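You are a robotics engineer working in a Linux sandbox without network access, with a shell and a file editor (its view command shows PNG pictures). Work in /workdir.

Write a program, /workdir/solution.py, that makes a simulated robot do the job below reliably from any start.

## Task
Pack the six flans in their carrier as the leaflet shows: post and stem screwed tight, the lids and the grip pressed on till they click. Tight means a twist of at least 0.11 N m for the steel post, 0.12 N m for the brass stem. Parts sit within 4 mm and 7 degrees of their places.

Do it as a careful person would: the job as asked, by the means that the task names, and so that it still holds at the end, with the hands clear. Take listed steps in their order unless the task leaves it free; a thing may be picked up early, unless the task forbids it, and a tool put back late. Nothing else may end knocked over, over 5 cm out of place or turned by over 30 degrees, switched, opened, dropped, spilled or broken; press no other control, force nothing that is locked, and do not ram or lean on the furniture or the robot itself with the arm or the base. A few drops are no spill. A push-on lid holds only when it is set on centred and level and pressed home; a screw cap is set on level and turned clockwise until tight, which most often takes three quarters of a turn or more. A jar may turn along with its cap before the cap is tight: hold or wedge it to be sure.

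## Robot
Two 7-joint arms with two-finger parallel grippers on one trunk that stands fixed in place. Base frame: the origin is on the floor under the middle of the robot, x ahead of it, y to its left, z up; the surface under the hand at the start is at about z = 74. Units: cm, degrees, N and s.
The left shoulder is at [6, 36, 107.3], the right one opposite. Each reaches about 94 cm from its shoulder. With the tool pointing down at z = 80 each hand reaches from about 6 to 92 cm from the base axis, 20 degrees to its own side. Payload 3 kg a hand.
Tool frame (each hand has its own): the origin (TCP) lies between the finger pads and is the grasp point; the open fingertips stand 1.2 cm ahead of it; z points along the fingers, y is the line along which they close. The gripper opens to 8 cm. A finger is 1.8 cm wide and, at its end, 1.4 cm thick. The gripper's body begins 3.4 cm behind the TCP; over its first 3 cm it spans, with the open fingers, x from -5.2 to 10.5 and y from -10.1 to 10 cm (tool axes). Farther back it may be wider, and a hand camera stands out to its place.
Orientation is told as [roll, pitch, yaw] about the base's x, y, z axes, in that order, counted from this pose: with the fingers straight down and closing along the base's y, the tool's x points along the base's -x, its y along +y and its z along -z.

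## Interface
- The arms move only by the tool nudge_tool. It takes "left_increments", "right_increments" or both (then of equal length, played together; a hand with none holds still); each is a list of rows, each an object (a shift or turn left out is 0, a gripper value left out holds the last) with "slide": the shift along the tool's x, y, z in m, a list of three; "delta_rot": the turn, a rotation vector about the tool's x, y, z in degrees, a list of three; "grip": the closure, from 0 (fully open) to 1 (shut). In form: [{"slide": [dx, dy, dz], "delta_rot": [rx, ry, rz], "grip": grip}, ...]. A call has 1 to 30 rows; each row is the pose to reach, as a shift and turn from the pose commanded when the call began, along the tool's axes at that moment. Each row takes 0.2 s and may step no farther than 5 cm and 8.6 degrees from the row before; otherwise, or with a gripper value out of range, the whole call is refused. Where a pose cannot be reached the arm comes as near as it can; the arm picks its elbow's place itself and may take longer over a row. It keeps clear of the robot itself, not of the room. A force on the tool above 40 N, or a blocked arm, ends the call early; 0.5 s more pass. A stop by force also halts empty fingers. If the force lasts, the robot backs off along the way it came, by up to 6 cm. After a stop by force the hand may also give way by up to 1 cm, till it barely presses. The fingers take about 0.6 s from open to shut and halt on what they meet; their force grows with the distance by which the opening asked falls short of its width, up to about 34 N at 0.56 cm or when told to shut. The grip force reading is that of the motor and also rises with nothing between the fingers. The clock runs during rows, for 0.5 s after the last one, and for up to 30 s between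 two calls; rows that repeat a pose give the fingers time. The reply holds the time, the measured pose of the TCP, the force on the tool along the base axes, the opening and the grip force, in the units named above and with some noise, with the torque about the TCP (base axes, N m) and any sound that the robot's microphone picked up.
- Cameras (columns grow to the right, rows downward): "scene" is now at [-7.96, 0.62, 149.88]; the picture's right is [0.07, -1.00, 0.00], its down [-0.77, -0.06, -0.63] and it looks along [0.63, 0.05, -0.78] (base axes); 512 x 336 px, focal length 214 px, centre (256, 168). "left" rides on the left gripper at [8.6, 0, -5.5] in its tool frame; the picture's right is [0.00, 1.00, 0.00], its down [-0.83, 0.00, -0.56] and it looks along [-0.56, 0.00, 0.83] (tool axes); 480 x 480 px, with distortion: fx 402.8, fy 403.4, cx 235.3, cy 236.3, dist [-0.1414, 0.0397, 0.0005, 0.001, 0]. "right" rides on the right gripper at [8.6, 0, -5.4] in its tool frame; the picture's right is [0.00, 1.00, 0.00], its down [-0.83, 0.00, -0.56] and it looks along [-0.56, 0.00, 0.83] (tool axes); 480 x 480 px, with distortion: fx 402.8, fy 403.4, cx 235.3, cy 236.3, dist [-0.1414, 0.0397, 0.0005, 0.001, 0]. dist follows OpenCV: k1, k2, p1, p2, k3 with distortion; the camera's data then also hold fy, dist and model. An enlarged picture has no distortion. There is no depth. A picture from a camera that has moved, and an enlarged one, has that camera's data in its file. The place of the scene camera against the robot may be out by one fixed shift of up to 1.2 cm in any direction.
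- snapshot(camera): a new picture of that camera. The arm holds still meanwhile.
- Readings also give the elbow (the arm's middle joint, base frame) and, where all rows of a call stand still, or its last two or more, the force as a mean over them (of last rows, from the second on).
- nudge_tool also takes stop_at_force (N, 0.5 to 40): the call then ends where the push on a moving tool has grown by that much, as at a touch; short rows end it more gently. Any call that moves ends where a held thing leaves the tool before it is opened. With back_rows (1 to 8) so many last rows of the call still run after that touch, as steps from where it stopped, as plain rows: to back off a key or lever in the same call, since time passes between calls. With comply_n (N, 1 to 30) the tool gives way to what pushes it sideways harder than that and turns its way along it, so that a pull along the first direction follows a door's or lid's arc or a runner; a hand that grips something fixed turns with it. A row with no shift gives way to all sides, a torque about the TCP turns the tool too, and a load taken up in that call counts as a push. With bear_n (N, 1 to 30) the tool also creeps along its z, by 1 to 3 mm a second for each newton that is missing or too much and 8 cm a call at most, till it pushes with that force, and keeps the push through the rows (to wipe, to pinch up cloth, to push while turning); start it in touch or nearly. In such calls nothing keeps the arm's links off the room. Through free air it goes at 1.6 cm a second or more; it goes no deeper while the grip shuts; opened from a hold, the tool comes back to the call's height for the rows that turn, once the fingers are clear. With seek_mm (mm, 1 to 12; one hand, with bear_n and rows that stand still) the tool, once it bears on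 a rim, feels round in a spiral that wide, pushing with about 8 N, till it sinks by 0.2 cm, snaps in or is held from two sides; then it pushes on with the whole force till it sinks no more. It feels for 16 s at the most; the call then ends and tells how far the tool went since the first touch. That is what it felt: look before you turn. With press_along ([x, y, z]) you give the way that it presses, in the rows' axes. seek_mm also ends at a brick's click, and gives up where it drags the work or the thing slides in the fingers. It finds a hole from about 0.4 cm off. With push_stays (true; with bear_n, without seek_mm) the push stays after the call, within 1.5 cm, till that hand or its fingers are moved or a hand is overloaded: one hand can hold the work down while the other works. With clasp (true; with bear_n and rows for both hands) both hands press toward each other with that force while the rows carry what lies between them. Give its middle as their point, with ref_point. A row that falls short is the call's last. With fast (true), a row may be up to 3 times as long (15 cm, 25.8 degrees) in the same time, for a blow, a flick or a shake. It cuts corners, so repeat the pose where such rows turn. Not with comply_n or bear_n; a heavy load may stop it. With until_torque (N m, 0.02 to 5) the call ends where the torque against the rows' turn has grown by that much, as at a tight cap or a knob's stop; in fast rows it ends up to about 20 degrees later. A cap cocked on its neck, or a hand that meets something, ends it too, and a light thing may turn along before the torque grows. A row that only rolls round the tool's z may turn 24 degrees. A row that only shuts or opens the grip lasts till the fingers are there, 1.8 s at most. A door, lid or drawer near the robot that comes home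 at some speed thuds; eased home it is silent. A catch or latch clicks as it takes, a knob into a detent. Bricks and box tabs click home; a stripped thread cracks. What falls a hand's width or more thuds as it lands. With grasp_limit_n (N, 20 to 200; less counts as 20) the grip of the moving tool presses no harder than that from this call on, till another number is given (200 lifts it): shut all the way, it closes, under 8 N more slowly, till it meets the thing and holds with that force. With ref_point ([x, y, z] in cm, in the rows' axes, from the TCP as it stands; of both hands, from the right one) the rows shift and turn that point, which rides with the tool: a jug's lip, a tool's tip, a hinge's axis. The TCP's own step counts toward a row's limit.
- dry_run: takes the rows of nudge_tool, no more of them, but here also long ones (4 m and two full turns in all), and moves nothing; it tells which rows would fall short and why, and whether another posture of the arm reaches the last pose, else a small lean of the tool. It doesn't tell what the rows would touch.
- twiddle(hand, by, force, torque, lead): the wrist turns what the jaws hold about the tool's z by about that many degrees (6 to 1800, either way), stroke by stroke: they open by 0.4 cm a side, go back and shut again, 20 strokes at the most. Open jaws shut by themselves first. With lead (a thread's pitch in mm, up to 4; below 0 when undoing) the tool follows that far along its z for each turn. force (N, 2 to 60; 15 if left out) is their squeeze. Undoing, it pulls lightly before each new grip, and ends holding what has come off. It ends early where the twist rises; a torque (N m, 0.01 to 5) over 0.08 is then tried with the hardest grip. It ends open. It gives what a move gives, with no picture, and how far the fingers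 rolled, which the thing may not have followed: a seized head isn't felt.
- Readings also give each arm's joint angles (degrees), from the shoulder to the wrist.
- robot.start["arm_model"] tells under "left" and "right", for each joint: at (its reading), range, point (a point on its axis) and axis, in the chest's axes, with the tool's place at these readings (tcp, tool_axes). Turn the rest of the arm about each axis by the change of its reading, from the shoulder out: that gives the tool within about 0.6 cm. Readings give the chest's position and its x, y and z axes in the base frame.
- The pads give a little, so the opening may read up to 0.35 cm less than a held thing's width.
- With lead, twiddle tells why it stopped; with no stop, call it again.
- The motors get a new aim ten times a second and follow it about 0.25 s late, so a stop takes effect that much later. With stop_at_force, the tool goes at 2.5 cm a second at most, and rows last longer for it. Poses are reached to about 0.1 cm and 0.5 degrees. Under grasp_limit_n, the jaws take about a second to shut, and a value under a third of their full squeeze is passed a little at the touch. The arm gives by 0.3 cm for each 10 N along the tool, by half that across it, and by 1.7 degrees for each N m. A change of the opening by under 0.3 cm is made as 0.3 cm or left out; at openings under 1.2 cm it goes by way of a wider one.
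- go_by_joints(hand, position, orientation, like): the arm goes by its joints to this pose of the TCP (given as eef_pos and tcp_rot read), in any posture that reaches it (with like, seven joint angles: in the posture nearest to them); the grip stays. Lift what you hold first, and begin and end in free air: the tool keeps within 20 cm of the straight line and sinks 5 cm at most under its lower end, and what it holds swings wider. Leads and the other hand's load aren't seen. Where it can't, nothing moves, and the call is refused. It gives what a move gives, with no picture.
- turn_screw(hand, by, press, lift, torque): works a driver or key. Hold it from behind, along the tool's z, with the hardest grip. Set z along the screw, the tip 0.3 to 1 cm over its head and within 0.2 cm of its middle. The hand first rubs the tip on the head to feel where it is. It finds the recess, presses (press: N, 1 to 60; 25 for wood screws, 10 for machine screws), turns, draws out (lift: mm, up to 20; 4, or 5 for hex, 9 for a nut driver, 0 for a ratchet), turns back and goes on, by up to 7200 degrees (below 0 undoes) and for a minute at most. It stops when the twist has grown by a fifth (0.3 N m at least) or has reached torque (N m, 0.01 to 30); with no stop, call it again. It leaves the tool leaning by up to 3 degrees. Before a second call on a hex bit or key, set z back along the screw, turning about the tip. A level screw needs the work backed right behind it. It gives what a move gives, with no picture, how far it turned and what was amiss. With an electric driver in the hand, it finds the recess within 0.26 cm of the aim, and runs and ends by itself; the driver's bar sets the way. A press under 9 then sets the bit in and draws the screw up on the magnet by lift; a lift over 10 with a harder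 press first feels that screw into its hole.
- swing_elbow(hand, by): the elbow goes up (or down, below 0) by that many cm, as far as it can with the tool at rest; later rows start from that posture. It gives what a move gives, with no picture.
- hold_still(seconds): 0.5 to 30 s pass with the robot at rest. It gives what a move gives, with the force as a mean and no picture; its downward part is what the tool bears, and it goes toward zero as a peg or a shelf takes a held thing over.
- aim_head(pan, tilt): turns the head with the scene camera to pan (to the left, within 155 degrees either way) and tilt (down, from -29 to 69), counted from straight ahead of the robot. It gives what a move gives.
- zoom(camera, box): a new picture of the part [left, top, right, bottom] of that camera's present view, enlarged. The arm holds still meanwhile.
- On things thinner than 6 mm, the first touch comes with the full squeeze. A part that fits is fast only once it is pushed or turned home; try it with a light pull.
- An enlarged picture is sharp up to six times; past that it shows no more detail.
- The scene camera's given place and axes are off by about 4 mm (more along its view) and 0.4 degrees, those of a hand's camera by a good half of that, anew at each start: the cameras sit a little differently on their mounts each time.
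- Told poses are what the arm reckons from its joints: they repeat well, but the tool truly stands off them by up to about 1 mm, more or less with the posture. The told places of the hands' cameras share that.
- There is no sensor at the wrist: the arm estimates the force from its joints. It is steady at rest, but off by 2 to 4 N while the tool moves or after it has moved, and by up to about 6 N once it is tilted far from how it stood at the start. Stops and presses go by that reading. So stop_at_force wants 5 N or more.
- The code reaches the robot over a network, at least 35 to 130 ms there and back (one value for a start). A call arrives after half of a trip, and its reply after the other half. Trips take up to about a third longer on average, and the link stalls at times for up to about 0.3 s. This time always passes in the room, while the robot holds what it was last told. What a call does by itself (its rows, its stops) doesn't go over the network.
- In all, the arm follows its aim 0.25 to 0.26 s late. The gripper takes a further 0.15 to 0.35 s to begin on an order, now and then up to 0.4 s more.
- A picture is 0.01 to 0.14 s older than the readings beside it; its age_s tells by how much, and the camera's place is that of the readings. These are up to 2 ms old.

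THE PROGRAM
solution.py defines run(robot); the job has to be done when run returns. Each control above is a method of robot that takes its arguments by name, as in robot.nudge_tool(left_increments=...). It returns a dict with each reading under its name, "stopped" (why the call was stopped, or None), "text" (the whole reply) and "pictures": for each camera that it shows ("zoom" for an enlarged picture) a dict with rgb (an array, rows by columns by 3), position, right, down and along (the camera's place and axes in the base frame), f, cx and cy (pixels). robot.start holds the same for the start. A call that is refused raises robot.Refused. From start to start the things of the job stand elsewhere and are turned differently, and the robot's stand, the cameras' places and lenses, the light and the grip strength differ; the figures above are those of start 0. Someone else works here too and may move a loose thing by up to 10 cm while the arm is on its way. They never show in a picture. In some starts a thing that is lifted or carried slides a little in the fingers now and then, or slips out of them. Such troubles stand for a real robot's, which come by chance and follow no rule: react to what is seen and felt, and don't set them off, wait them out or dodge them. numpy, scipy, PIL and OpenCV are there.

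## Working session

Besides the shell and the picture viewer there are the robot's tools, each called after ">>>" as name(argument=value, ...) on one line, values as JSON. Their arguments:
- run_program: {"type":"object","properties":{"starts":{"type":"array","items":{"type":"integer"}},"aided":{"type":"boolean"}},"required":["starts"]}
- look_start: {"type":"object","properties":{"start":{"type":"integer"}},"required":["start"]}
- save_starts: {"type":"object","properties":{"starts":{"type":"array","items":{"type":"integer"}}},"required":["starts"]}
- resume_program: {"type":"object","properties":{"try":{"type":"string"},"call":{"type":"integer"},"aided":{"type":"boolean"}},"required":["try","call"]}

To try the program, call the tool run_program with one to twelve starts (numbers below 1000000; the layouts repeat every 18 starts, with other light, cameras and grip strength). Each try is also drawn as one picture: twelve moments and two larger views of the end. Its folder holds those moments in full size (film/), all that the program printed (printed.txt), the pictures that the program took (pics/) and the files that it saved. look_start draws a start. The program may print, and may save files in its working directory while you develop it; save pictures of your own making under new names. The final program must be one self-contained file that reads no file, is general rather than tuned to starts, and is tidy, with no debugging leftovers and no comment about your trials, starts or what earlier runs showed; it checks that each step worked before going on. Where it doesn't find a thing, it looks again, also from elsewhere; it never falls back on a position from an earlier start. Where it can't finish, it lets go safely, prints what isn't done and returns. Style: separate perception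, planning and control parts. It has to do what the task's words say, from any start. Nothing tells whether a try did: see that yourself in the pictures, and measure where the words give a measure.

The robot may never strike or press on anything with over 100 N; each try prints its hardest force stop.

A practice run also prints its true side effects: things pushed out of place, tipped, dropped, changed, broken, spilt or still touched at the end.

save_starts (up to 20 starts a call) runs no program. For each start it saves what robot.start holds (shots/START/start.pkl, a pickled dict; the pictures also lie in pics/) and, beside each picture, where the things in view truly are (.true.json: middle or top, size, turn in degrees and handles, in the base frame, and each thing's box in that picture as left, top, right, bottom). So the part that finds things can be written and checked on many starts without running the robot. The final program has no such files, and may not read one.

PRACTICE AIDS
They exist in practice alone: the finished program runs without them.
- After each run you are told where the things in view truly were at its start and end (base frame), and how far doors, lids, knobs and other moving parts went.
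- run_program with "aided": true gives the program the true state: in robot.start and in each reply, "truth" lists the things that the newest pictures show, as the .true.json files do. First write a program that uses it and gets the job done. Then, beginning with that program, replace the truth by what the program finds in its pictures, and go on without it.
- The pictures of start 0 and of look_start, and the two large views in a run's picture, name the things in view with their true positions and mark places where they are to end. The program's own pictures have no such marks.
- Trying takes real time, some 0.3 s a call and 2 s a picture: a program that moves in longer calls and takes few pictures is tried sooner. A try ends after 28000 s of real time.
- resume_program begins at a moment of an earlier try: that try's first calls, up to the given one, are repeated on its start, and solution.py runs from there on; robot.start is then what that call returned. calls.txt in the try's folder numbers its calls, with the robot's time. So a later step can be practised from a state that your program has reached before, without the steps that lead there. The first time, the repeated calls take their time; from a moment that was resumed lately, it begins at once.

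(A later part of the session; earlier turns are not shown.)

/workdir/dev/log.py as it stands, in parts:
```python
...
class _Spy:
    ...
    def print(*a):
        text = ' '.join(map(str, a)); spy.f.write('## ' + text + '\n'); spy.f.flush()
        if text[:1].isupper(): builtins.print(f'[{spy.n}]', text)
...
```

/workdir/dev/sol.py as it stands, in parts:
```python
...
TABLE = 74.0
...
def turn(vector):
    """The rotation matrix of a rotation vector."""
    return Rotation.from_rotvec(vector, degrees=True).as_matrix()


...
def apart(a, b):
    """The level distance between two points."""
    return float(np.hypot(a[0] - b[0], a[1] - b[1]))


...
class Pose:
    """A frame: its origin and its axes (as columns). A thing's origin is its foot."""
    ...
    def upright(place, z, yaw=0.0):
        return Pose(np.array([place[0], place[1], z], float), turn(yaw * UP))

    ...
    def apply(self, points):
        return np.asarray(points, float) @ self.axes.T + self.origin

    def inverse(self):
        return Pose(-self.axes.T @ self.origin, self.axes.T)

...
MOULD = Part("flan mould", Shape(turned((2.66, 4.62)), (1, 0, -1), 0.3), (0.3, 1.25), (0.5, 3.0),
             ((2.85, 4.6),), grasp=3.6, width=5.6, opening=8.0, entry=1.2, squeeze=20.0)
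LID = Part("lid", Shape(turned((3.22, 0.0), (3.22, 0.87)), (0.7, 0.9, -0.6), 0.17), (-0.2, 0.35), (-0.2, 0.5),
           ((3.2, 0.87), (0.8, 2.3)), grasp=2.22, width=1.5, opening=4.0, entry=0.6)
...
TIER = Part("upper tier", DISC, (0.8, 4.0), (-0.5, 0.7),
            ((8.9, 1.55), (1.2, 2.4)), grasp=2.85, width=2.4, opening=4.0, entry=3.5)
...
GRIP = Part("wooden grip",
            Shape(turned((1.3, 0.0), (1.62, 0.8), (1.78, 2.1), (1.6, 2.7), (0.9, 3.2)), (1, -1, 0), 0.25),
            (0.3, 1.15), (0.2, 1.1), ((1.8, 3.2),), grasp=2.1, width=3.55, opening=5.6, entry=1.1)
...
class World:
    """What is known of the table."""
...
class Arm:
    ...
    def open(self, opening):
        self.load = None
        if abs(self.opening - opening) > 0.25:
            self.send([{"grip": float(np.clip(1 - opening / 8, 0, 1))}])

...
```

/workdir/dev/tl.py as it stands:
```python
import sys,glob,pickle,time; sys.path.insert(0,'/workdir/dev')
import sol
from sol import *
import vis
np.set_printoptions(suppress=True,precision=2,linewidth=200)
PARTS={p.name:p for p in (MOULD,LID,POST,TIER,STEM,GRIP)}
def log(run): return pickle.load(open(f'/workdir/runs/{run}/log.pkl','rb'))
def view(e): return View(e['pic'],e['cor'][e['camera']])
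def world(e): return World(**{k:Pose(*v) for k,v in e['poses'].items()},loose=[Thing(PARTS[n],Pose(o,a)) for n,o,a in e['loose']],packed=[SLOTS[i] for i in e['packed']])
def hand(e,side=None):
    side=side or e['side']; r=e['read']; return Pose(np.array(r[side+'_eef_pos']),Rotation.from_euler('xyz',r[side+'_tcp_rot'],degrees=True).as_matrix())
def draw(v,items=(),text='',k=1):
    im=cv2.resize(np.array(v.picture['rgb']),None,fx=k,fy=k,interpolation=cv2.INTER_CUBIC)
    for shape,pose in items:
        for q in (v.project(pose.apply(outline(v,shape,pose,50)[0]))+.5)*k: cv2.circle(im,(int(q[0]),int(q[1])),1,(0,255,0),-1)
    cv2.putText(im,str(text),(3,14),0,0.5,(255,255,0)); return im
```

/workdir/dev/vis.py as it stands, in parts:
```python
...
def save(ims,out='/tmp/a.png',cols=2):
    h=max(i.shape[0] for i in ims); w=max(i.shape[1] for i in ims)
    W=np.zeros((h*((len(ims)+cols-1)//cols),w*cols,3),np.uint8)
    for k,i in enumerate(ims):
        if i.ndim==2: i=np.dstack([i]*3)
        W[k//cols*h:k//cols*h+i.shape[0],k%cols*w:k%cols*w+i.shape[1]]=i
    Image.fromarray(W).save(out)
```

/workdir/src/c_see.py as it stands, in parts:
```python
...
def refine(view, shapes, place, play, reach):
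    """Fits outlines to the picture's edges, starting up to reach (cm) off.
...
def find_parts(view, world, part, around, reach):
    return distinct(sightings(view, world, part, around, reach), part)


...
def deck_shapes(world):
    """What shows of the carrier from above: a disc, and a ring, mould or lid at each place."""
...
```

View /workdir/start0/pics/000_scene.png

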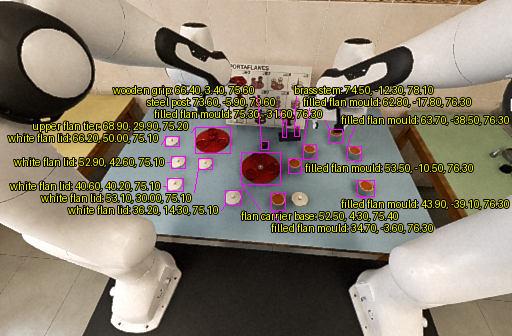

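```bash
cd /workdir && for s in 22 24 25; do echo == $s; grep '##' runs/013_start$s/trace.txt | grep -B100 'upper tier gap' | grep -v '^## [a-z ]* [0-9] [0-9]' | cut -c1-120; done; cat > dev/t6.py <<'E'
exec(open('dev/tl.py').read())
for run in sys.argv[1:]:
    L=log(run); last=None
    for e in L:
        T=e['truth'] or []
        b=[t for t in T if 'base' in t['name']]; u=[t for t in T if 'tier' in t['name']]
        s=(b and (b[0]['centre'],b[0]['yaw'],b[0]['tilt']), u and (u[0]['centre'],u[0]['yaw'],u[0]['tilt']))
        if s!=last and (b or u): print(e['n'],len(e['packed']),s)
        last=s
E
python dev/t6.py 013_start24
```

```text
== 22
## scene shift [-0.61 -1.05  0.  ] {'scene': array([0., 0., 0., 0., 0., 0.]), 'left': array([-0.24, -0.04, -0.08, -0.01,
## MISHAP the flan mould isn't where it was
## flan mould gap -0.01
##  verify [0.88] [0.02 0.02] deck [63.37 -4.79 74.  ] 0.3 0.0
## flan mould gap -0.04
##  verify [0.84] [-0.04 -0.  ] deck [63.39 -4.85 74.  ] 0.8 0.0
## flan mould gap -0.06
##  verify [0.82] [-0.01 -0.02] deck [63.38 -4.87 74.  ] 1.2 0.0
## lid gap 0.13
##  clicked True 0.03
##  verify [0.98] [0.06 0.03] deck [63.39 -4.82 74.  ] 1.3 0.0
## lid gap 0.13
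##  clicked True -0.0
##  verify [0.96] [-0.01  0.03] deck [63.41 -4.8  74.  ] 1.2 0.0
## lid gap 0.15
##  clicked True 0.01
##  verify [1.] [-0.03 -0.05] deck [63.46 -4.69 74.  ] 1.2 0.0
## steel post gap 0.53
##  tight True 0.56
##  verify [0.42] [-0.34 -0.15] deck [63.37 -4.8  74.  ] 1.3 0.0
## Staging the grip
## upper tier gap 0.03
== 24
## scene shift [0.99 0.9  0.  ] {'scene': array([0., 0., 0., 0., 0., 0.]), 'left': array([-0.25, -0.05, -0.36,  0.  , -0
## flan mould gap -0.0
##  verify [0.86] [ 0.02 -0.01] deck [ 59.98 -10.01  74.  ] -0.0 0.0
## flan mould gap 0.03
##  verify [0.82] [-0.02 -0.02] deck [ 59.98 -10.07  74.  ] 0.4 0.0
## flan mould gap -0.01
##  verify [0.82] [0.01 0.  ] deck [ 60.   -10.01  74.  ] 0.6 0.0
## lid gap 0.11
##  clicked True -0.03
##  verify [1.] [ 0.07 -0.02] deck [ 59.98 -10.08  74.  ] 0.6 0.0
## lid gap 0.16
##  clicked True 0.01
##  verify [1.] [-0.01  0.02] deck [ 60.02 -10.04  74.  ] 0.4 0.0
## lid gap 0.16
##  clicked True -0.01
##  verify [1.] [0.03 0.02] deck [ 60.02 -10.16  74.  ] 0.3 0.0
## steel post gap 0.49
##  tight True 0.09
##  verify [0.64] [-0.03  0.05] deck [ 59.96 -10.1   74.  ] 0.8 0.0
## Staging the grip
## MISHAP the fingers missed the wooden grip
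## upper tier gap 0.04
== 25
## scene shift [ 1.08 -0.33  0.  ] {'scene': array([0., 0., 0., 0., 0., 0.]), 'left': array([-0.23,  0.33,  0.14, -0.19,
## flan mould gap 0.02
##  verify [1.] [-0.04 -0.  ] deck [60.64  0.68 74.  ] -0.1 0.0
## flan mould gap -0.03
##  verify [1.] [ 0.09 -0.09] deck [60.64  0.84 74.  ] -0.3 0.0
## flan mould gap 0.0
##  verify [0.81] [-0.07 -0.08] deck [60.7   0.76 74.  ] -0.1 0.0
## lid gap 0.12
##  clicked True -0.02
##  verify [1.] [-0.    0.01] deck [60.77  0.81 74.  ] 0.2 0.0
## lid gap 0.12
##  clicked True -0.02
##  verify [1.] [ 0.01 -0.  ] deck [60.82  0.86 74.  ] 0.2 0.0
## lid gap 0.16
##  clicked True 0.04
##  verify [1.] [-0.19 -0.05] deck [60.84  0.72 74.  ] 0.2 0.0
## steel post gap 0.51
##  tight True 0.09
##  verify [0.62] [ 0.   -0.02] deck [60.8   0.76 74.  ] -0.1 0.0
## upper tier gap 0.06
4 0 (([60.0, -10.0, 75.4], -90.0, 0), ([69.4, 12.2, 75.2], -91.0, 0))
213 7 (([60.0, -10.0, 75.4], -90.0, 0), ([59.9, -10.2, 87.8], -89.0, 0))
218 8 (([60.0, -10.0, 75.4], -90.0, 0), ([60.0, -10.0, 83.6], -81.0, 0))
240 9 (([60.0, -10.0, 75.4], -90.0, 0), ([60.0, -10.0, 83.7], -81.0, 4))
280 11 (([60.0, -10.0, 75.4], -90.0, 0), ([59.9, -10.1, 83.6], -81.0, 0))
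306 12 (([60.0, -10.0, 75.4], -90.0, 0), ([59.9, -10.1, 83.6], -82.0, 0))
329 13 (([60.0, -10.0, 75.4], -90.0, 0), ([60.0, -10.1, 83.6], -82.0, 0))
353 14 (([60.0, -10.0, 75.4], -90.0, 0), ([60.0, -10.0, 83.6], -81.0, 0))
```

```bash
cd /workdir && awk '$1>=200 && $1<=219' runs/013_start24/trace.txt | cut -c1-230; echo; grep -B14 -A8 'steel post gap' runs/013_start22/trace.txt | cut -c1-330
```

```text
200 t356.5 zoom {'camera': 'scene', 'box': [61, 95, 274, 181]}
201 t356.5 zoom {'camera': 'scene', 'box': [241, 95, 454, 181]}
202 t360.2 n  L 1g p[44.88, 51.96, 103.01] r[0.0, 0.1, 0.3] F[1.0, 1.1, 0.8] w4.0
203 t363.9 n  L 12 p[69.31, 12.24, 102.98] r[0.1, -0.1, -60.1] F[-0.7, 0.5, 1.4] w4.0
204 t365.3 n  L 4 p[69.34, 12.34, 87.92] r[0.0, 0.2, -60.1] F[-0.2, -0.1, 2.2] w4.0
205 t365.3 snapshot {'camera': 'left'}
206 t366.8 n  L 4 p[69.24, 12.03, 78.39] r[0.0, -0.3, -61.1] F[0.2, 2.4, 2.0] w4.0
207 t368.2 n {'stop_at_force': 6.0} L 4 p[69.34, 12.23, 76.84] r[0.1, 0.2, -61.0] F[0.2, 1.0, 2.3] w4.0
208 t370.1 n {'grasp_limit_n': 200.0} L 1g p[69.37, 12.17, 76.85] r[0.1, 0.2, -61.1] F[0.4, 2.4, 4.1] w2.29 HELD tier [ 0.08 -0.01 -1.65] tilt0
209 t371.3 n  L 3 p[69.32, 12.04, 79.28] r[0.1, 0.2, -61.1] F[0.9, 2.4, -1.4] w2.29 HELD tier [ 0.08  0.05 -1.68] tilt0
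210 t372.7 n  L 4 p[69.33, 12.18, 90.44] r[-0.2, -0.1, -61.0] F[1.7, 0.9, -1.4] w2.29 HELD tier [ 0.1   0.03 -1.64] tilt0
211 t375.1 n  L 9 p[60.03, -10.12, 90.44] r[-0.1, 0.2, -59.2] F[0.9, 2.6, -3.1] w2.29 HELD tier [ 0.11  0.02 -1.64] tilt0
212 t375.8 n  L 1 p[59.88, -10.17, 89.49] r[-0.1, 0.1, -59.3] F[1.6, 1.1, -2.1] w2.29 HELD tier [ 0.04  0.   -1.69] tilt0
213 t375.8 snapshot {'camera': 'left'}
214 t380.4 n {'stop_at_force': 5.0} L 20 p[60.01, -10.07, 85.29] r[0.1, 0.6, -59.3] F[3.0, 1.1, 0.6] w2.18 | stopped in row 19 (left hand): the force on the tool changed by as much as was asked; the commanded pose now lies on the 
215 t381.5 n  L 1g p[60.01, -10.08, 85.31] r[0.1, 0.6, -59.3] F[3.1, 1.1, 2.7] w3.7
216 t382.4 n  L 1 p[59.98, -10.05, 87.29] r[0.1, 0.6, -59.3] F[0.9, 0.4, 1.1] w3.7
217 t383.8 n  L 4 p[60.0, -9.97, 99.31] r[0.0, 0.6, -59.3] F[2.6, 2.1, -2.0] w3.7
218 t383.8 snapshot {'camera': 'left'}
219 t385.0 n  L 1 p[60.04, -9.95, 103.02] r[0.0, 0.6, -59.2] F[1.0, 0.5, -0.8] w3.7

174 t234.2 snapshot {'camera': 'right'}
175 t237.6 n  R 12 p[79.86, -15.46, 88.38] r[-0.3, -0.3, 96.1] F[-1.1, -0.8, 0.4] w3.57
176 t238.6 n  R 1 p[79.83, -15.39, 86.8] r[0.2, 0.2, 96.2] F[0.3, -1.1, -0.1] w3.57
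177 t241.4 n {'stop_at_force': 6.0} R 11 p[79.86, -15.38, 81.52] r[-0.3, 0.2, 96.2] F[0.2, 0.0, 0.8] w3.57
178 t242.7 n {'grasp_limit_n': 200.0} R 1g p[79.88, -15.38, 81.55] r[-0.3, 0.2, 96.2] F[0.1, -0.3, 0.5] w1.61 HELD post [ 0.08 -0.02 -1.85] tilt0
179 t243.9 n  R 3 p[79.88, -15.49, 83.97] r[0.1, -0.2, 95.8] F[-0.2, -0.8, -1.4] w1.61 HELD post [ 0.08 -0.03 -1.87] tilt1
180 t245.2 n  R 3 p[79.92, -15.49, 90.54] r[0.2, -0.2, 95.9] F[0.3, 0.0, -1.0] w1.61 HELD post [ 0.08  0.   -1.94] tilt1
181 t247.2 n  R 7 p[63.39, -4.72, 90.38] r[0.1, 0.2, 91.6] F[-0.2, -1.0, -1.6] w1.61 HELD post [ 0.13 -0.02 -1.98] tilt1
182 t248.1 n  R 1 p[63.54, -4.71, 88.57] r[-0.5, 0.2, 91.1] F[-0.3, 0.0, 0.1] w1.61 HELD post [ 0.22  0.05 -1.97] tilt0
183 t248.1 snapshot {'camera': 'right'}
184 t249.3 n  R 2 p[63.26, -4.68, 84.59] r[0.0, 0.1, 91.2] F[0.1, -0.7, -0.8] w1.61 HELD post [ 0.18 -0.04 -1.89] tilt1
185 t250.3 n  R 1 p[63.36, -4.82, 84.5] r[0.1, 0.2, 91.1] F[-1.0, -0.8, -1.2] w1.61 HELD post [ 0.13 -0.05 -1.9 ] tilt1
186 t250.3 snapshot {'camera': 'right'}
187 t252.5 n {'stop_at_force': 5.0} R 10 p[63.39, -4.82, 83.18] r[0.1, 0.1, 91.1] F[0.1, -0.7, 0.3] w1.61 | stopped in row 7 (right hand): the force on the tool changed by as much as was asked; the commanded pose now lies on the row's line, as far along as the tool got HELD post [ 0.12 -0.02 -1.88] tilt0
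## steel post gap 0.53
188 t315.5 twiddle {'by': 1800, 'force': 20, 'torque': 0.22, 'lead': 1.25} R  p[63.4, -4.71, 83.14] r[-0.2, -0.3, -99.3] F[0.8, -0.7, 0.4] w2.6 | fingers rolled: 1090.0 | strokes: 7
189 t358.8 twiddle {'by': 1800, 'force': 20, 'torque': 0.22, 'lead': 1.25} R  p[63.4, -4.77, 83.21] r[-0.2, 0.4, 26.8] F[0.1, -0.8, 0.2] w2.6 | fingers rolled: 312.0 | strokes: 5 | stopped: the twist at the wrist rose to the torque asked for
##  tight True 0.56
190 t360.2 n  R 1g p[63.4, -4.77, 83.21] r[-0.2, 0.4, 26.8] F[0.2, -0.7, 0.2] w2.91
191 t361.4 n  R 3 p[63.35, -4.74, 88.43] r[-0.2, 0.4, 26.8] F[-0.3, -1.4, 0.0] w2.91
192 t362.3 n  R 1 p[63.42, -4.78, 90.86] r[0.3, 0.3, 26.9] F[-0.4, 0.1, 0.4] w2.91
193 t362.3 snapshot {'camera': 'right'}
##  verify [0.42] [-0.34 -0.15] deck [63.37 -4.8  74.  ] 1.3 0.0
```

```bash
cd /workdir && awk '$1>=252 && $1<=268' runs/013_start28/trace.txt | cut -c1-260; echo; awk '$1>=40 && $1<=62' runs/013_start30/trace.txt | cut -c1-260; for s in 21 22 23 24 25 26 27 28 29 30; do echo == $s; cut -c1-220 runs/013_start$s/printed.txt | head -12; done
```

```text
252 t485.0 n  R 4 p[63.77, -46.34, 84.57] r[-0.3, -0.2, 30.1] F[-0.1, 1.0, 0.9] w7.99
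253 t485.0 snapshot {'camera': 'right'}
254 t486.2 n  R 2 p[62.89, -45.12, 84.63] r[-0.2, 0.2, 40.2] F[0.1, -2.1, -0.5] w7.99
255 t486.2 snapshot {'camera': 'right'}
256 t487.4 n  R 2 p[62.89, -45.22, 80.55] r[0.3, -0.1, 40.0] F[-0.8, 0.6, 1.3] w7.99
257 t489.3 n {'stop_at_force': 6.0} R 6 p[62.84, -45.21, 77.57] r[-0.1, 0.2, 39.5] F[0.2, -0.2, 2.8] w7.99
258 t491.5 n {'grasp_limit_n': 20.0} R 1g p[62.83, -45.19, 77.59] r[-0.1, 0.2, 39.8] F[0.1, -0.4, 2.8] w5.59 HELD mould [ 0.05 -0.05 -1.29] tilt0
259 t493.4 n  R 3 p[62.82, -45.23, 80.12] r[0.0, -0.1, 39.9] F[-0.6, 0.5, -3.1] w5.51 HELD mould [ 0.07 -0.03 -3.22] tilt0 SLID filled flan mould [ 0.05 -0.05 -1.29  0.02] -> [ 0.07 -0.03 -3.22  0.01]
260 t495.2 n  R 6 p[62.86, -45.18, 95.41] r[0.1, 0.0, 39.9] F[-1.1, -0.1, -0.9] w5.51 HELD mould [ 0.02 -0.05 -3.21] tilt0
261 t498.9 n  R 20 p[47.83, -2.44, 95.38] r[-0.3, 0.4, 90.4] F[-0.2, -1.4, 1.0] w4.4 | heard: thud | stopped in row 16 (right hand): the held thing left the tool; the commanded pose is now the measured one MOVED filled flan mould by>=8.8 to [44.8, -6.0, 76.3] 
262 t500.1 n  R 1g p[47.81, -2.46, 95.37] r[-0.3, 0.3, 90.4] F[-0.5, -0.4, 0.5] w5.4
263 t501.4 n  R 3 p[47.9, -2.45, 100.36] r[0.1, 0.2, 90.4] F[-2.0, -0.1, -1.4] w5.4
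264 t502.2 n  R 1 p[47.93, -2.47, 103.01] r[0.1, 0.2, 90.4] F[0.7, 0.7, -0.2] w5.4
265 t505.5 n  R 13 p[44.91, -51.97, 103.1] r[0.1, -0.2, 0.0] F[-0.9, 0.4, -0.5] w5.4
266 t505.5 snapshot {'camera': 'scene'}
267 t505.5 zoom {'camera': 'scene', 'box': [0, 148, 279, 282]}
268 t505.5 zoom {'camera': 'scene', 'box': [234, 148, 512, 282]}

40 t66.0 snapshot {'camera': 'left'}
41 t67.1 n  L 2 p[65.77, 5.07, 86.95] r[-0.1, 0.5, -29.8] F[0.2, -1.5, -2.4] w5.47 HELD mould [-0.37 -0.07 -1.25] tilt0
42 t68.3 n  L 3 p[65.88, 4.96, 80.7] r[0.1, 0.1, -29.9] F[-1.9, -0.6, -2.2] w5.47 HELD mould [-0.4  -0.07 -1.2 ] tilt0
43 t69.1 n  L 1 p[65.75, 5.1, 80.65] r[-0.3, -0.1, -30.3] F[1.2, 0.3, -1.4] w5.47 HELD mould [-0.35 -0.08 -1.25] tilt0
44 t69.1 snapshot {'camera': 'left'}
45 t71.2 n {'stop_at_force': 5.0} L 11 p[65.79, 5.03, 79.57] r[0.1, 0.1, -30.4] F[-0.9, 0.1, -1.1] w5.47 | stopped in row 7 (left hand): the force on the tool changed by as much as was asked; the commanded pose now lies on the row's line, as far along as the t
46 t89.2 n {'bear_n': 9, 'seek_mm': 4} L 6 p[66.22, 5.31, 77.97] r[0.7, 1.5, -28.4] F[-7.1, 2.0, 4.5] w5.26 | the left tool went since the first touch: [0.37, 0.31, -0.82] HELD mould [-0.4  -0.13 -0.58] tilt3 SLID filled flan mould [-0.37 -0.14 -1.27  0.09] ->
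47 t90.8 n  L 1g p[66.24, 5.31, 77.95] r[0.7, 1.5, -28.3] F[0.0, 0.7, -1.3] w6.88
48 t92.0 n  L 3 p[66.32, 5.18, 82.1] r[0.2, 1.3, -27.9] F[-0.5, 0.3, -1.0] w6.88
49 t93.2 n  L 3 p[66.31, 5.13, 91.05] r[0.0, 1.5, -27.9] F[0.1, 0.1, -1.6] w6.88
50 t94.2 n  L 2 p[60.22, 5.09, 90.94] r[0.0, -0.3, -27.8] F[-0.3, 0.1, 0.2] w6.88
51 t94.2 snapshot {'camera': 'left'}
52 t95.9 n  L 4 p[60.27, 5.07, 103.03] r[0.1, -0.1, -27.9] F[0.3, 0.9, -0.6] w6.88
53 t99.1 n  L 13 p[45.1, 52.06, 103.02] r[-0.3, 0.1, 0.0] F[-0.3, -1.8, -1.4] w6.88
54 t102.7 n  R 11 p[64.86, -13.5, 103.05] r[-0.1, 0.3, 39.8] F[-1.3, -0.3, 0.2] w7.99
55 t105.0 n  R 5 p[65.08, -13.28, 84.58] r[0.0, -0.2, 40.3] F[-0.5, 0.3, 0.7] w7.99
56 t105.0 snapshot {'camera': 'right'}
57 t106.1 n  R 2 p[64.92, -13.46, 80.67] r[0.0, -0.1, 39.9] F[-1.2, 0.9, 1.0] w7.99
58 t108.1 n {'stop_at_force': 6.0} R 7 p[64.87, -13.51, 77.6] r[0.0, -0.1, 39.8] F[-1.2, 0.7, 1.4] w7.99
59 t110.3 n {'grasp_limit_n': 20.0} R 1g p[64.87, -13.53, 77.54] r[0.0, -0.1, 39.8] F[-1.2, 0.7, 1.2] w5.58 HELD mould [ 0.1   0.08 -1.24] tilt0
60 t111.5 n  R 3 p[64.95, -13.49, 80.12] r[0.2, 0.3, 40.3] F[-0.1, 0.1, -0.2] w5.58 HELD mould [ 0.03  0.1  -1.22] tilt0
61 t112.7 n  R 3 p[64.88, -13.51, 86.99] r[0.0, 0.2, 40.2] F[-1.2, -0.6, -1.2] w5.58 HELD mould [ 0.09  0.07 -1.19] tilt0
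62 t115.2 n  R 9 p[59.97, 5.4, 86.99] r[0.0, -0.2, -19.9] F[-1.2, -0.3, -0.6] w5.58 HELD mould [-0.07 -0.02 -1.19] tilt0
== 21
Traceback (most recent call last):
  File "solution.py", line 1213, in run
    try: _run(spy)
         ~~~~^^^^^
  File "solution.py", line 1150, in run
    Job(robot).run()
    ~~~~~~~~~~~~~~^^
  File "solution.py", line 1129, in run
    self.prepare()
    ~~~~~~~~~~~~^^
  File "solution.py", line 1120, in prepare
    self.calibrate_hand(side)
== 22
[30 t49.8] MOVED filled flan mould by>=2.9 to [56.1, -18.4, 76.3] yaw-100.0 tilt0
[31] MISHAP the flan mould isn't where it was
[32 t51.3] MOVED filled flan mould by>=2.9 to [50.4, -17.4, 76.3] yaw-100.0 tilt0
[193] Staging the grip
packed 16 cpu 14
== 23
[42] MISHAP the right arm fell short of its aim
py", line 1052, in seat
    self.travel(goal.shifted((part.entry + 0.7) * UP), within=0.13)
    ~~~~~~~~~~~^^^^^^^^^^^^^^^^^^^^^^^^^^^^^^^^^^^^^^^^^^^^^^^^^^^^
  File "solution.py", line 899, in travel
    arm.reach(corner, 3.0 if arm.load else 4.0)
    ~~~~~~~~~^^^^^^^^^^^^^^^^^^^^^^^^^^^^^^^^^^
  File "solution.py", line 835, in reach
    raise Mishap(f"the {self.side} arm fell short of its aim")
<run_path>.Mishap: the right arm fell short of its aim

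During handling of the above exception, another exception occurred:
== 24
[185] Staging the grip
[190 t345.5] MOVED wooden grip by>=5.8 to [77.1, -5.1, 75.6] yaw-13.0 tilt0
[191 t347.4] MOVED wooden grip by>=0.8 to [77.1, -4.3, 75.6] yaw-13.0 tilt0
[192] MISHAP the fingers missed the wooden grip
packed 16 cpu 13
== 25
packed 16 cpu 11
== 26
[41] MISHAP the right arm fell short of its aim
py", line 1052, in seat
    self.travel(goal.shifted((part.entry + 0.7) * UP), within=0.13)
    ~~~~~~~~~~~^^^^^^^^^^^^^^^^^^^^^^^^^^^^^^^^^^^^^^^^^^^^^^^^^^^^
  File "solution.py", line 899, in travel
    arm.reach(corner, 3.0 if arm.load else 4.0)
    ~~~~~~~~~^^^^^^^^^^^^^^^^^^^^^^^^^^^^^^^^^^
  File "solution.py", line 835, in reach
    raise Mishap(f"the {self.side} arm fell short of its aim")
<run_path>.Mishap: the right arm fell short of its aim

During handling of the above exception, another exception occurred:
== 27
[187] Staging the grip
[355 t582.3] SLID white flan lid [-0.07 -0.07 -1.13  0.04] -> [-0.1   0.01 -1.06  0.34]
packed 16 cpu 12
== 28
[259 t493.4] SLID filled flan mould [ 0.05 -0.05 -1.29  0.02] -> [ 0.07 -0.03 -3.22  0.01]
[261 t498.9] MOVED filled flan mould by>=8.8 to [44.8, -6.0, 76.3] yaw103.0 tilt0
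[261] MISHAP the flan mould slipped out of the fingers
[337 t607.0] SLID white flan lid [-0.01 -0.01 -1.16  0.42] -> [-0.02 -0.01 -1.17  0.18]
packed 16 cpu 13
== 29
packed 16 cpu 11
== 30
[46 t89.2] SLID filled flan mould [-0.37 -0.14 -1.27  0.09] -> [-0.4  -0.13 -0.58  0.13]
packed 16 cpu 10
```

```bash
cd /workdir && cat > dev/t7.py <<'E'
exec(open('dev/tl.py').read())
L=log('013_start24'); ims=[]; seen={}
for e in L:
    if e['load'] and e['camera']!='scene':
        k=(e['load'][0],'sight_deck' in e['stack'])
        if k in seen: continue
        seen[k]=1
        v=view(e); p=PARTS[e['load'][0]]; pose=hand(e)@Pose(*e['load'][1:])
        ims.append(cv2.resize(draw(v,[(p.shape,pose)],text=f"{e['n']} {p.name}"),(400,400),interpolation=cv2.INTER_AREA))
vis.save(ims,cols=4)
E
python dev/t7.py
```

```text
(no output)
```

View /tmp/a.png

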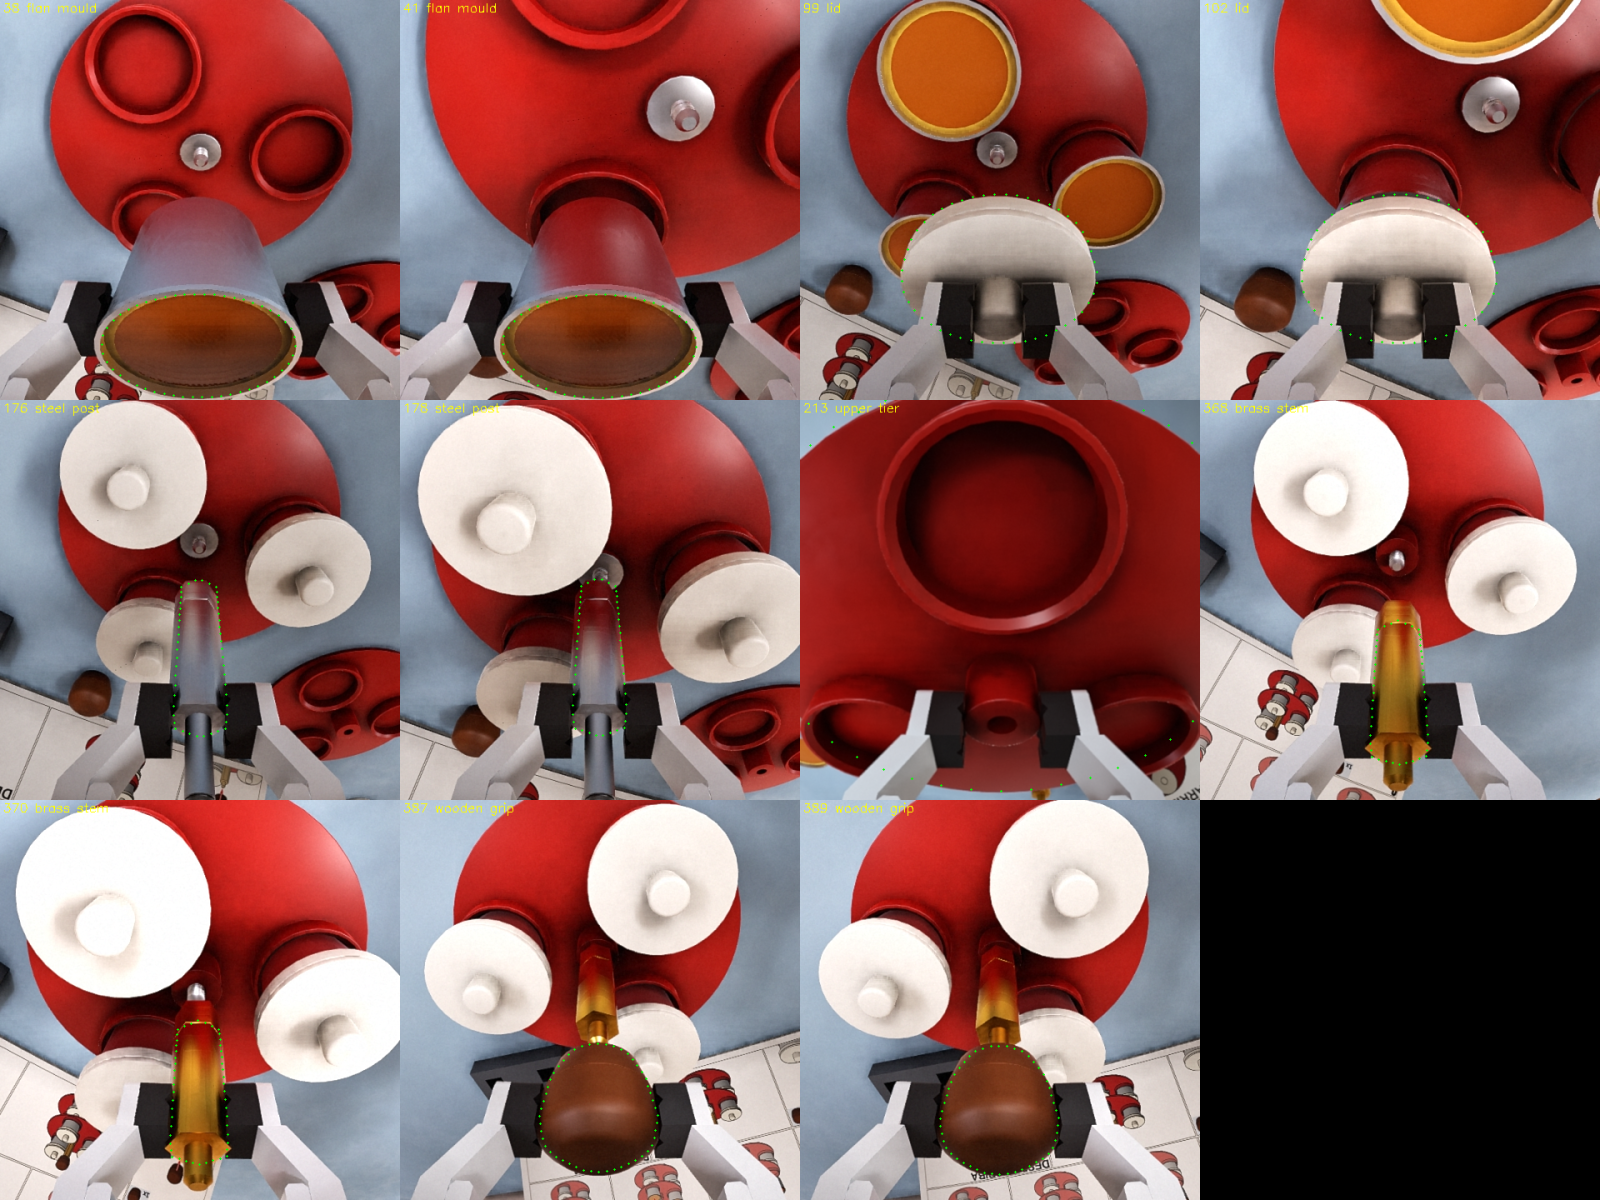

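```bash
cd /workdir && awk '$1>=28 && $1<=39' runs/013_start30/trace.txt | cut -c1-200; cat > dev/t8.py <<'E'
exec(open('dev/tl.py').read())
MID={'flan mould':2.3,'lid':1.15,'steel post':5.15,'upper tier':1.2,'brass stem':3.65,'wooden grip':1.6}
res={}
def shapes_of(p):
    return deck_shapes(World(tier=Pose(np.zeros(3)))) if p is TIER else [p.shape]
for run in sorted(glob.glob('runs/013_*'))+['runs/012_start20']:
  for e in log(run[5:]):
    if e['load'] and e['camera']!='scene':
        v=view(e); p=PARTS[e['load'][0]]; H=hand(e); hold=Pose(*e['load'][1:])
        T=[t for t in e['truth'] if t['name'].split()[-1]==p.name.split()[-1]]
        t=min(T,key=lambda t:np.linalg.norm(H.origin-t['centre']),default=None)
        if not t or np.linalg.norm(H.origin-t['centre'])>4: continue
        true=H.inverse().apply(t['centre'])
        def place(x): return H@Pose(x[:3],turn([0,x[3],x[4]]))@hold
        f=refine(v,shapes_of(p),place,[0.3,0.1,0.6,2,5 if p is TIER else 0.01],0.5)
        got=H.inverse()@f.pose
        res.setdefault(p.name,[]).append(np.r_[hold.apply([0,0,MID[p.name]])-true,got.apply([0,0,MID[p.name]])-true,np.degrees(np.arcsin(got.axes[0,2]-hold.axes[0,2])),f.support.mean()])
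for k,r in res.items():
    r=np.array(r); print(k,len(r)); print('  mean',r.mean(0)); print('  std ',r.std(0)); print('  min ',r.min(0)); print('  max ',r.max(0))
E
python dev/t8.py
```

```text
28 t43.3 snapshot {'camera': 'scene'}
29 t46.0 n  R 4 p[60.5, 5.1, 102.92] r[0.0, 0.1, -168.2] F[-0.3, -0.2, -0.6] w7.99
30 t51.8 n  R 26 p[45.0, -52.01, 103.09] r[-0.1, -0.1, 0.0] F[-1.4, 1.5, 1.7] w7.99
31 t55.1 n  L 14 p[74.98, 5.78, 103.02] r[0.2, 0.2, -29.8] F[-0.3, 0.9, -1.0] w7.99
32 t56.7 n  L 5 p[74.81, 5.65, 84.6] r[0.1, 0.1, -29.7] F[-0.6, 0.5, 0.8] w7.99
33 t56.7 snapshot {'camera': 'left'}
34 t57.8 n  L 2 p[75.01, 5.77, 80.6] r[-0.3, -0.1, -30.2] F[-1.1, -0.5, 0.2] w7.99
35 t59.8 n {'stop_at_force': 6.0} L 7 p[75.0, 5.69, 77.55] r[0.1, 0.0, -30.2] F[-0.8, 0.8, 1.0] w7.99
36 t62.0 n {'grasp_limit_n': 20.0} L 1g p[74.99, 5.68, 77.53] r[0.1, 0.1, -30.2] F[-0.7, 1.1, 0.9] w5.47 HELD mould [-0.4  -0.09 -1.23] tilt0
37 t63.2 n  L 3 p[74.99, 5.76, 80.11] r[0.1, 0.0, -29.9] F[0.3, -0.6, -2.3] w5.47 HELD mould [-0.41 -0.08 -1.31] tilt0
38 t64.4 n  L 3 p[75.05, 5.76, 86.98] r[0.1, 0.1, -29.9] F[0.2, -1.0, -3.1] w5.47 HELD mould [-0.37 -0.06 -1.28] tilt0
39 t66.0 n  L 5 p[60.08, 4.9, 87.03] r[0.0, -0.4, -30.4] F[0.1, -0.3, -3.3] w5.47 HELD mould [-0.39 -0.11 -1.23] tilt0
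flan mould 98
  mean [-0.01 -0.01 -0.   -0.06 -0.01  0.04  0.27  0.8 ]
  std  [0.08 0.05 0.04 0.06 0.06 0.06 0.45 0.09]
  min  [-0.19 -0.16 -0.08 -0.26 -0.14 -0.22 -0.22  0.66]
  max  [0.41 0.11 0.09 0.06 0.16 0.32 3.18 1.  ]
lid 80
  mean [ 0.06  0.01  0.01  0.04 -0.02  0.05 -0.    0.76]
  std  [0.07 0.07 0.04 0.06 0.09 0.05 0.23 0.07]
  min  [-0.11 -0.13 -0.08 -0.18 -0.26 -0.06 -0.44  0.5 ]
  max  [0.27 0.24 0.11 0.17 0.22 0.2  0.74 0.88]
steel post 16
  mean [-0.02 -0.01  0.   -0.23  0.01  0.19  0.47  0.49]
  std  [0.07 0.06 0.04 0.3  0.07 0.18 0.6  0.09]
  min  [-0.23 -0.13 -0.08 -0.74 -0.17 -0.25 -0.42  0.36]
  max  [0.06 0.07 0.07 0.21 0.12 0.5  1.73 0.65]
upper tier 8
  mean [-0.01 -0.    0.02  0.04  0.   -0.1  -0.25  0.32]
  std  [0.05 0.08 0.03 0.05 0.08 0.09 0.67 0.09]
  min  [-0.09 -0.11 -0.03 -0.03 -0.15 -0.22 -1.2   0.18]
  max  [0.06 0.18 0.05 0.12 0.16 0.05 0.65 0.44]
brass stem 16
  mean [-0.01 -0.02 -0.01  0.28 -0.01 -0.16 -0.27  0.51]
  std  [0.06 0.07 0.04 0.23 0.07 0.1  0.62 0.06]
  min  [-0.09 -0.15 -0.1  -0.15 -0.13 -0.29 -1.52  0.42]
  max  [0.1  0.12 0.05 0.63 0.12 0.06 0.64 0.62]
wooden grip 16
  mean [-0.02  0.03  0.   -0.29  0.02  0.2   0.17  0.91]
  std  [0.07 0.08 0.04 0.05 0.07 0.04 0.45 0.07]
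  min  [-0.19 -0.09 -0.05 -0.37 -0.08  0.13 -0.52  0.77]
  max  [ 0.06  0.21  0.07 -0.21  0.2   0.25  0.8   1.  ]
```

```bash
cd /workdir && cat > dev/t7.py <<'E'
exec(open('dev/tl.py').read())
L=log('013_start30'); ims=[]
for e in L:
    if e['n'] in (33,40):
        v=view(e); w=world(e)
        print([ (t['name'],t['centre']) for t in e['truth'] if 'mould' in t['name'] or 'base' in t['name']], e['cor'])
        if e['n']==33:
            P=find_parts(v,w,MOULD,Pose.upright((75,5.7),TABLE),4.0); print([p.origin for p in P])
            ims.append(draw(v,[(MOULD.shape,p) for p in P]))
        else: ims.append(draw(v,[(MOULD.shape,hand(e)@Pose(*e['load'][1:]))]))
vis.save(ims,cols=2)
E
python dev/t7.py
```

```text
[('flan carrier base', [60.0, 5.0, 75.4]), ('filled flan mould', [55.1, -33.5, 76.3]), ('filled flan mould', [55.3, -17.5, 76.3]), ('filled flan mould', [34.6, -16.9, 76.3]), ('filled flan mould', [64.8, -13.4, 76.3]), ('filled flan mould', [74.6, 5.8, 76.3]), ('filled flan mould', [69.4, -26.9, 76.3])] {'scene': array([-0.  , -0.66,  0.59,  0.  ,  0.  ,  0.  ]), 'left': array([-0.06, -0.02, -0.1 , -0.04,  0.04,  0.06]), 'right': array([ 0.34,  0.03, -0.43, -0.02,  0.06, -0.03])}
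[array([75.04,  5.72, 74.  ])]
[('flan carrier base', [60.0, 5.0, 75.4]), ('filled flan mould', [55.1, -33.5, 76.3]), ('filled flan mould', [55.3, -17.5, 76.3]), ('filled flan mould', [34.6, -16.9, 76.3]), ('filled flan mould', [64.8, -13.4, 76.3]), ('filled flan mould', [59.7, 5.0, 85.8]), ('filled flan mould', [69.4, -26.9, 76.3])] {'scene': array([-0.  , -0.66,  0.59,  0.  ,  0.  ,  0.  ]), 'left': array([-0.06, -0.02, -0.1 , -0.04,  0.04,  0.06]), 'right': array([ 0.34,  0.03, -0.43, -0.02,  0.06, -0.03])}
```

View /tmp/a.png

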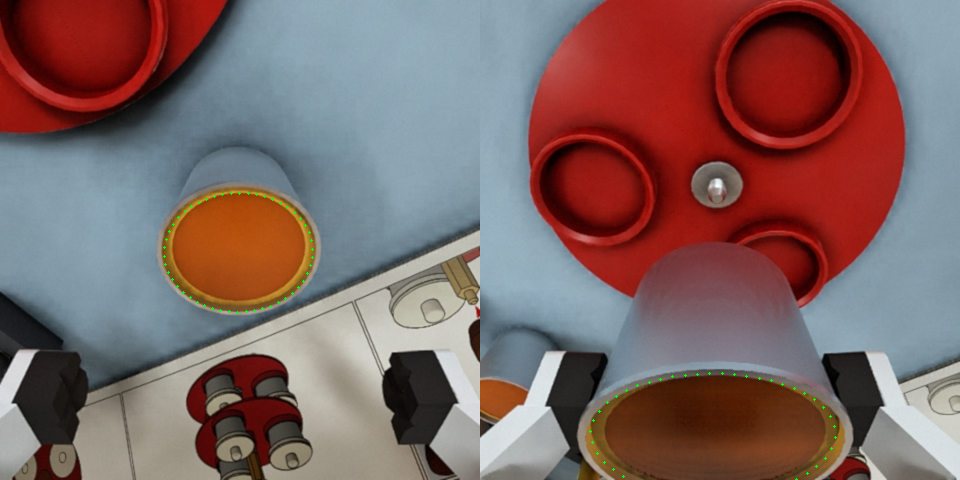

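```bash
cd /workdir && cat > dev/t8.py <<'E'
exec(open('dev/tl.py').read())
R=[]
for run in sorted(glob.glob('runs/013_*'))+['runs/012_start20']:
  for e in log(run[5:]):
    if not e['load'] and e['camera']!='scene' and e['stack'][-2]=='pick':
        v=view(e); w=world(e); H=hand(e)
        t=min(e['truth'],key=lambda t:apart(H.origin,t['centre']))
        p=[p for p in (MOULD,LID,GRIP,TIER) if p.name.split()[-1]==t['name'].split()[-1]]
        if not p or apart(H.origin,t['centre'])>3: continue
        P=find_parts(v,w,p[0],Pose.upright(t['centre'],TABLE),1.5)
        if not P: print('none',run,e['n'],t); continue
        err=(P[0].origin-t['centre'])*[1,1,0]@H.axes
        R.append((run[-2:],e['n'],e['camera'],p[0].name,e['pic'].get('age_s'),H.inverse().apply(e['pic']['position']).round(2),err[:2].round(2),H.origin.round(0),round(H.yaw)))
for r in R:
    if r[0]=='30' or np.abs(r[6]).max()>0.17: print(*r)
print(len(R))
E
python dev/t8.py
```

```text
25 92 right lid 0.114 [-8.53 -0.04  5.41] [ 0.19 -0.06] [44.  6. 83.] 130
25 140 left lid 0.124 [-8.53  0.07  5.35] [ 0.22 -0.02] [70. 43. 83.] -40
25 271 left lid 0.12 [-8.54  0.05  5.39] [ 0.19 -0.02] [84. 31. 83.] -50
29 273 left lid 0.026 [-8.55  0.14  5.37] [ 0.19 -0.07] [55. 34. 83.] -50
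30 33 left flan mould 0.103 [-8.55  0.08  5.41] [0.42 0.15] [75.  6. 85.] -30
30 56 right flan mould 0.129 [-8.51 -0.03  5.42] [ 0.01 -0.16] [ 65. -13.  85.] 40
30 76 right flan mould 0.123 [-8.57 -0.03  5.38] [-0.12 -0.1 ] [ 35. -17.  85.] 80
30 96 right lid 0.115 [-8.55 -0.04  5.38] [ 0.04 -0.09] [46. -2. 83.] 50
30 147 left lid 0.128 [-8.5   0.11  5.41] [0.21 0.11] [38. 21. 83.] -70
30 196 left upper tier 0.103 [-8.51  0.07  5.38] [-0.2  -0.04] [68. 27. 88.] -60
30 197 left upper tier 0.111 [-8.56  0.1   5.37] [-0.21  0.01] [68. 27. 88.] -60
30 220 right flan mould 0.109 [-8.53 -0.05  5.38] [-0.03 -0.09] [ 55. -33.  85.] 50
30 240 right flan mould 0.103 [-8.55 -0.    5.39] [-0.   -0.13] [ 69. -27.  85.] 50
30 260 right flan mould 0.114 [-8.56 -0.01  5.42] [ 0.04 -0.12] [ 56. -17.  85.] 70
30 282 left lid 0.124 [-8.52  0.05  5.38] [-0.11  0.04] [80. 46. 83.] -40
30 305 left lid 0.128 [-8.52  0.11  5.47] [0.03 0.09] [51. 44. 83.] -40
30 328 left lid 0.107 [-8.53  0.07  5.43] [0.06 0.  ] [37. 36. 83.] -40
30 378 left wooden grip 0.11 [-8.53  0.07  5.4 ] [-0.23  0.07] [83. 35. 83.] -50
113
```

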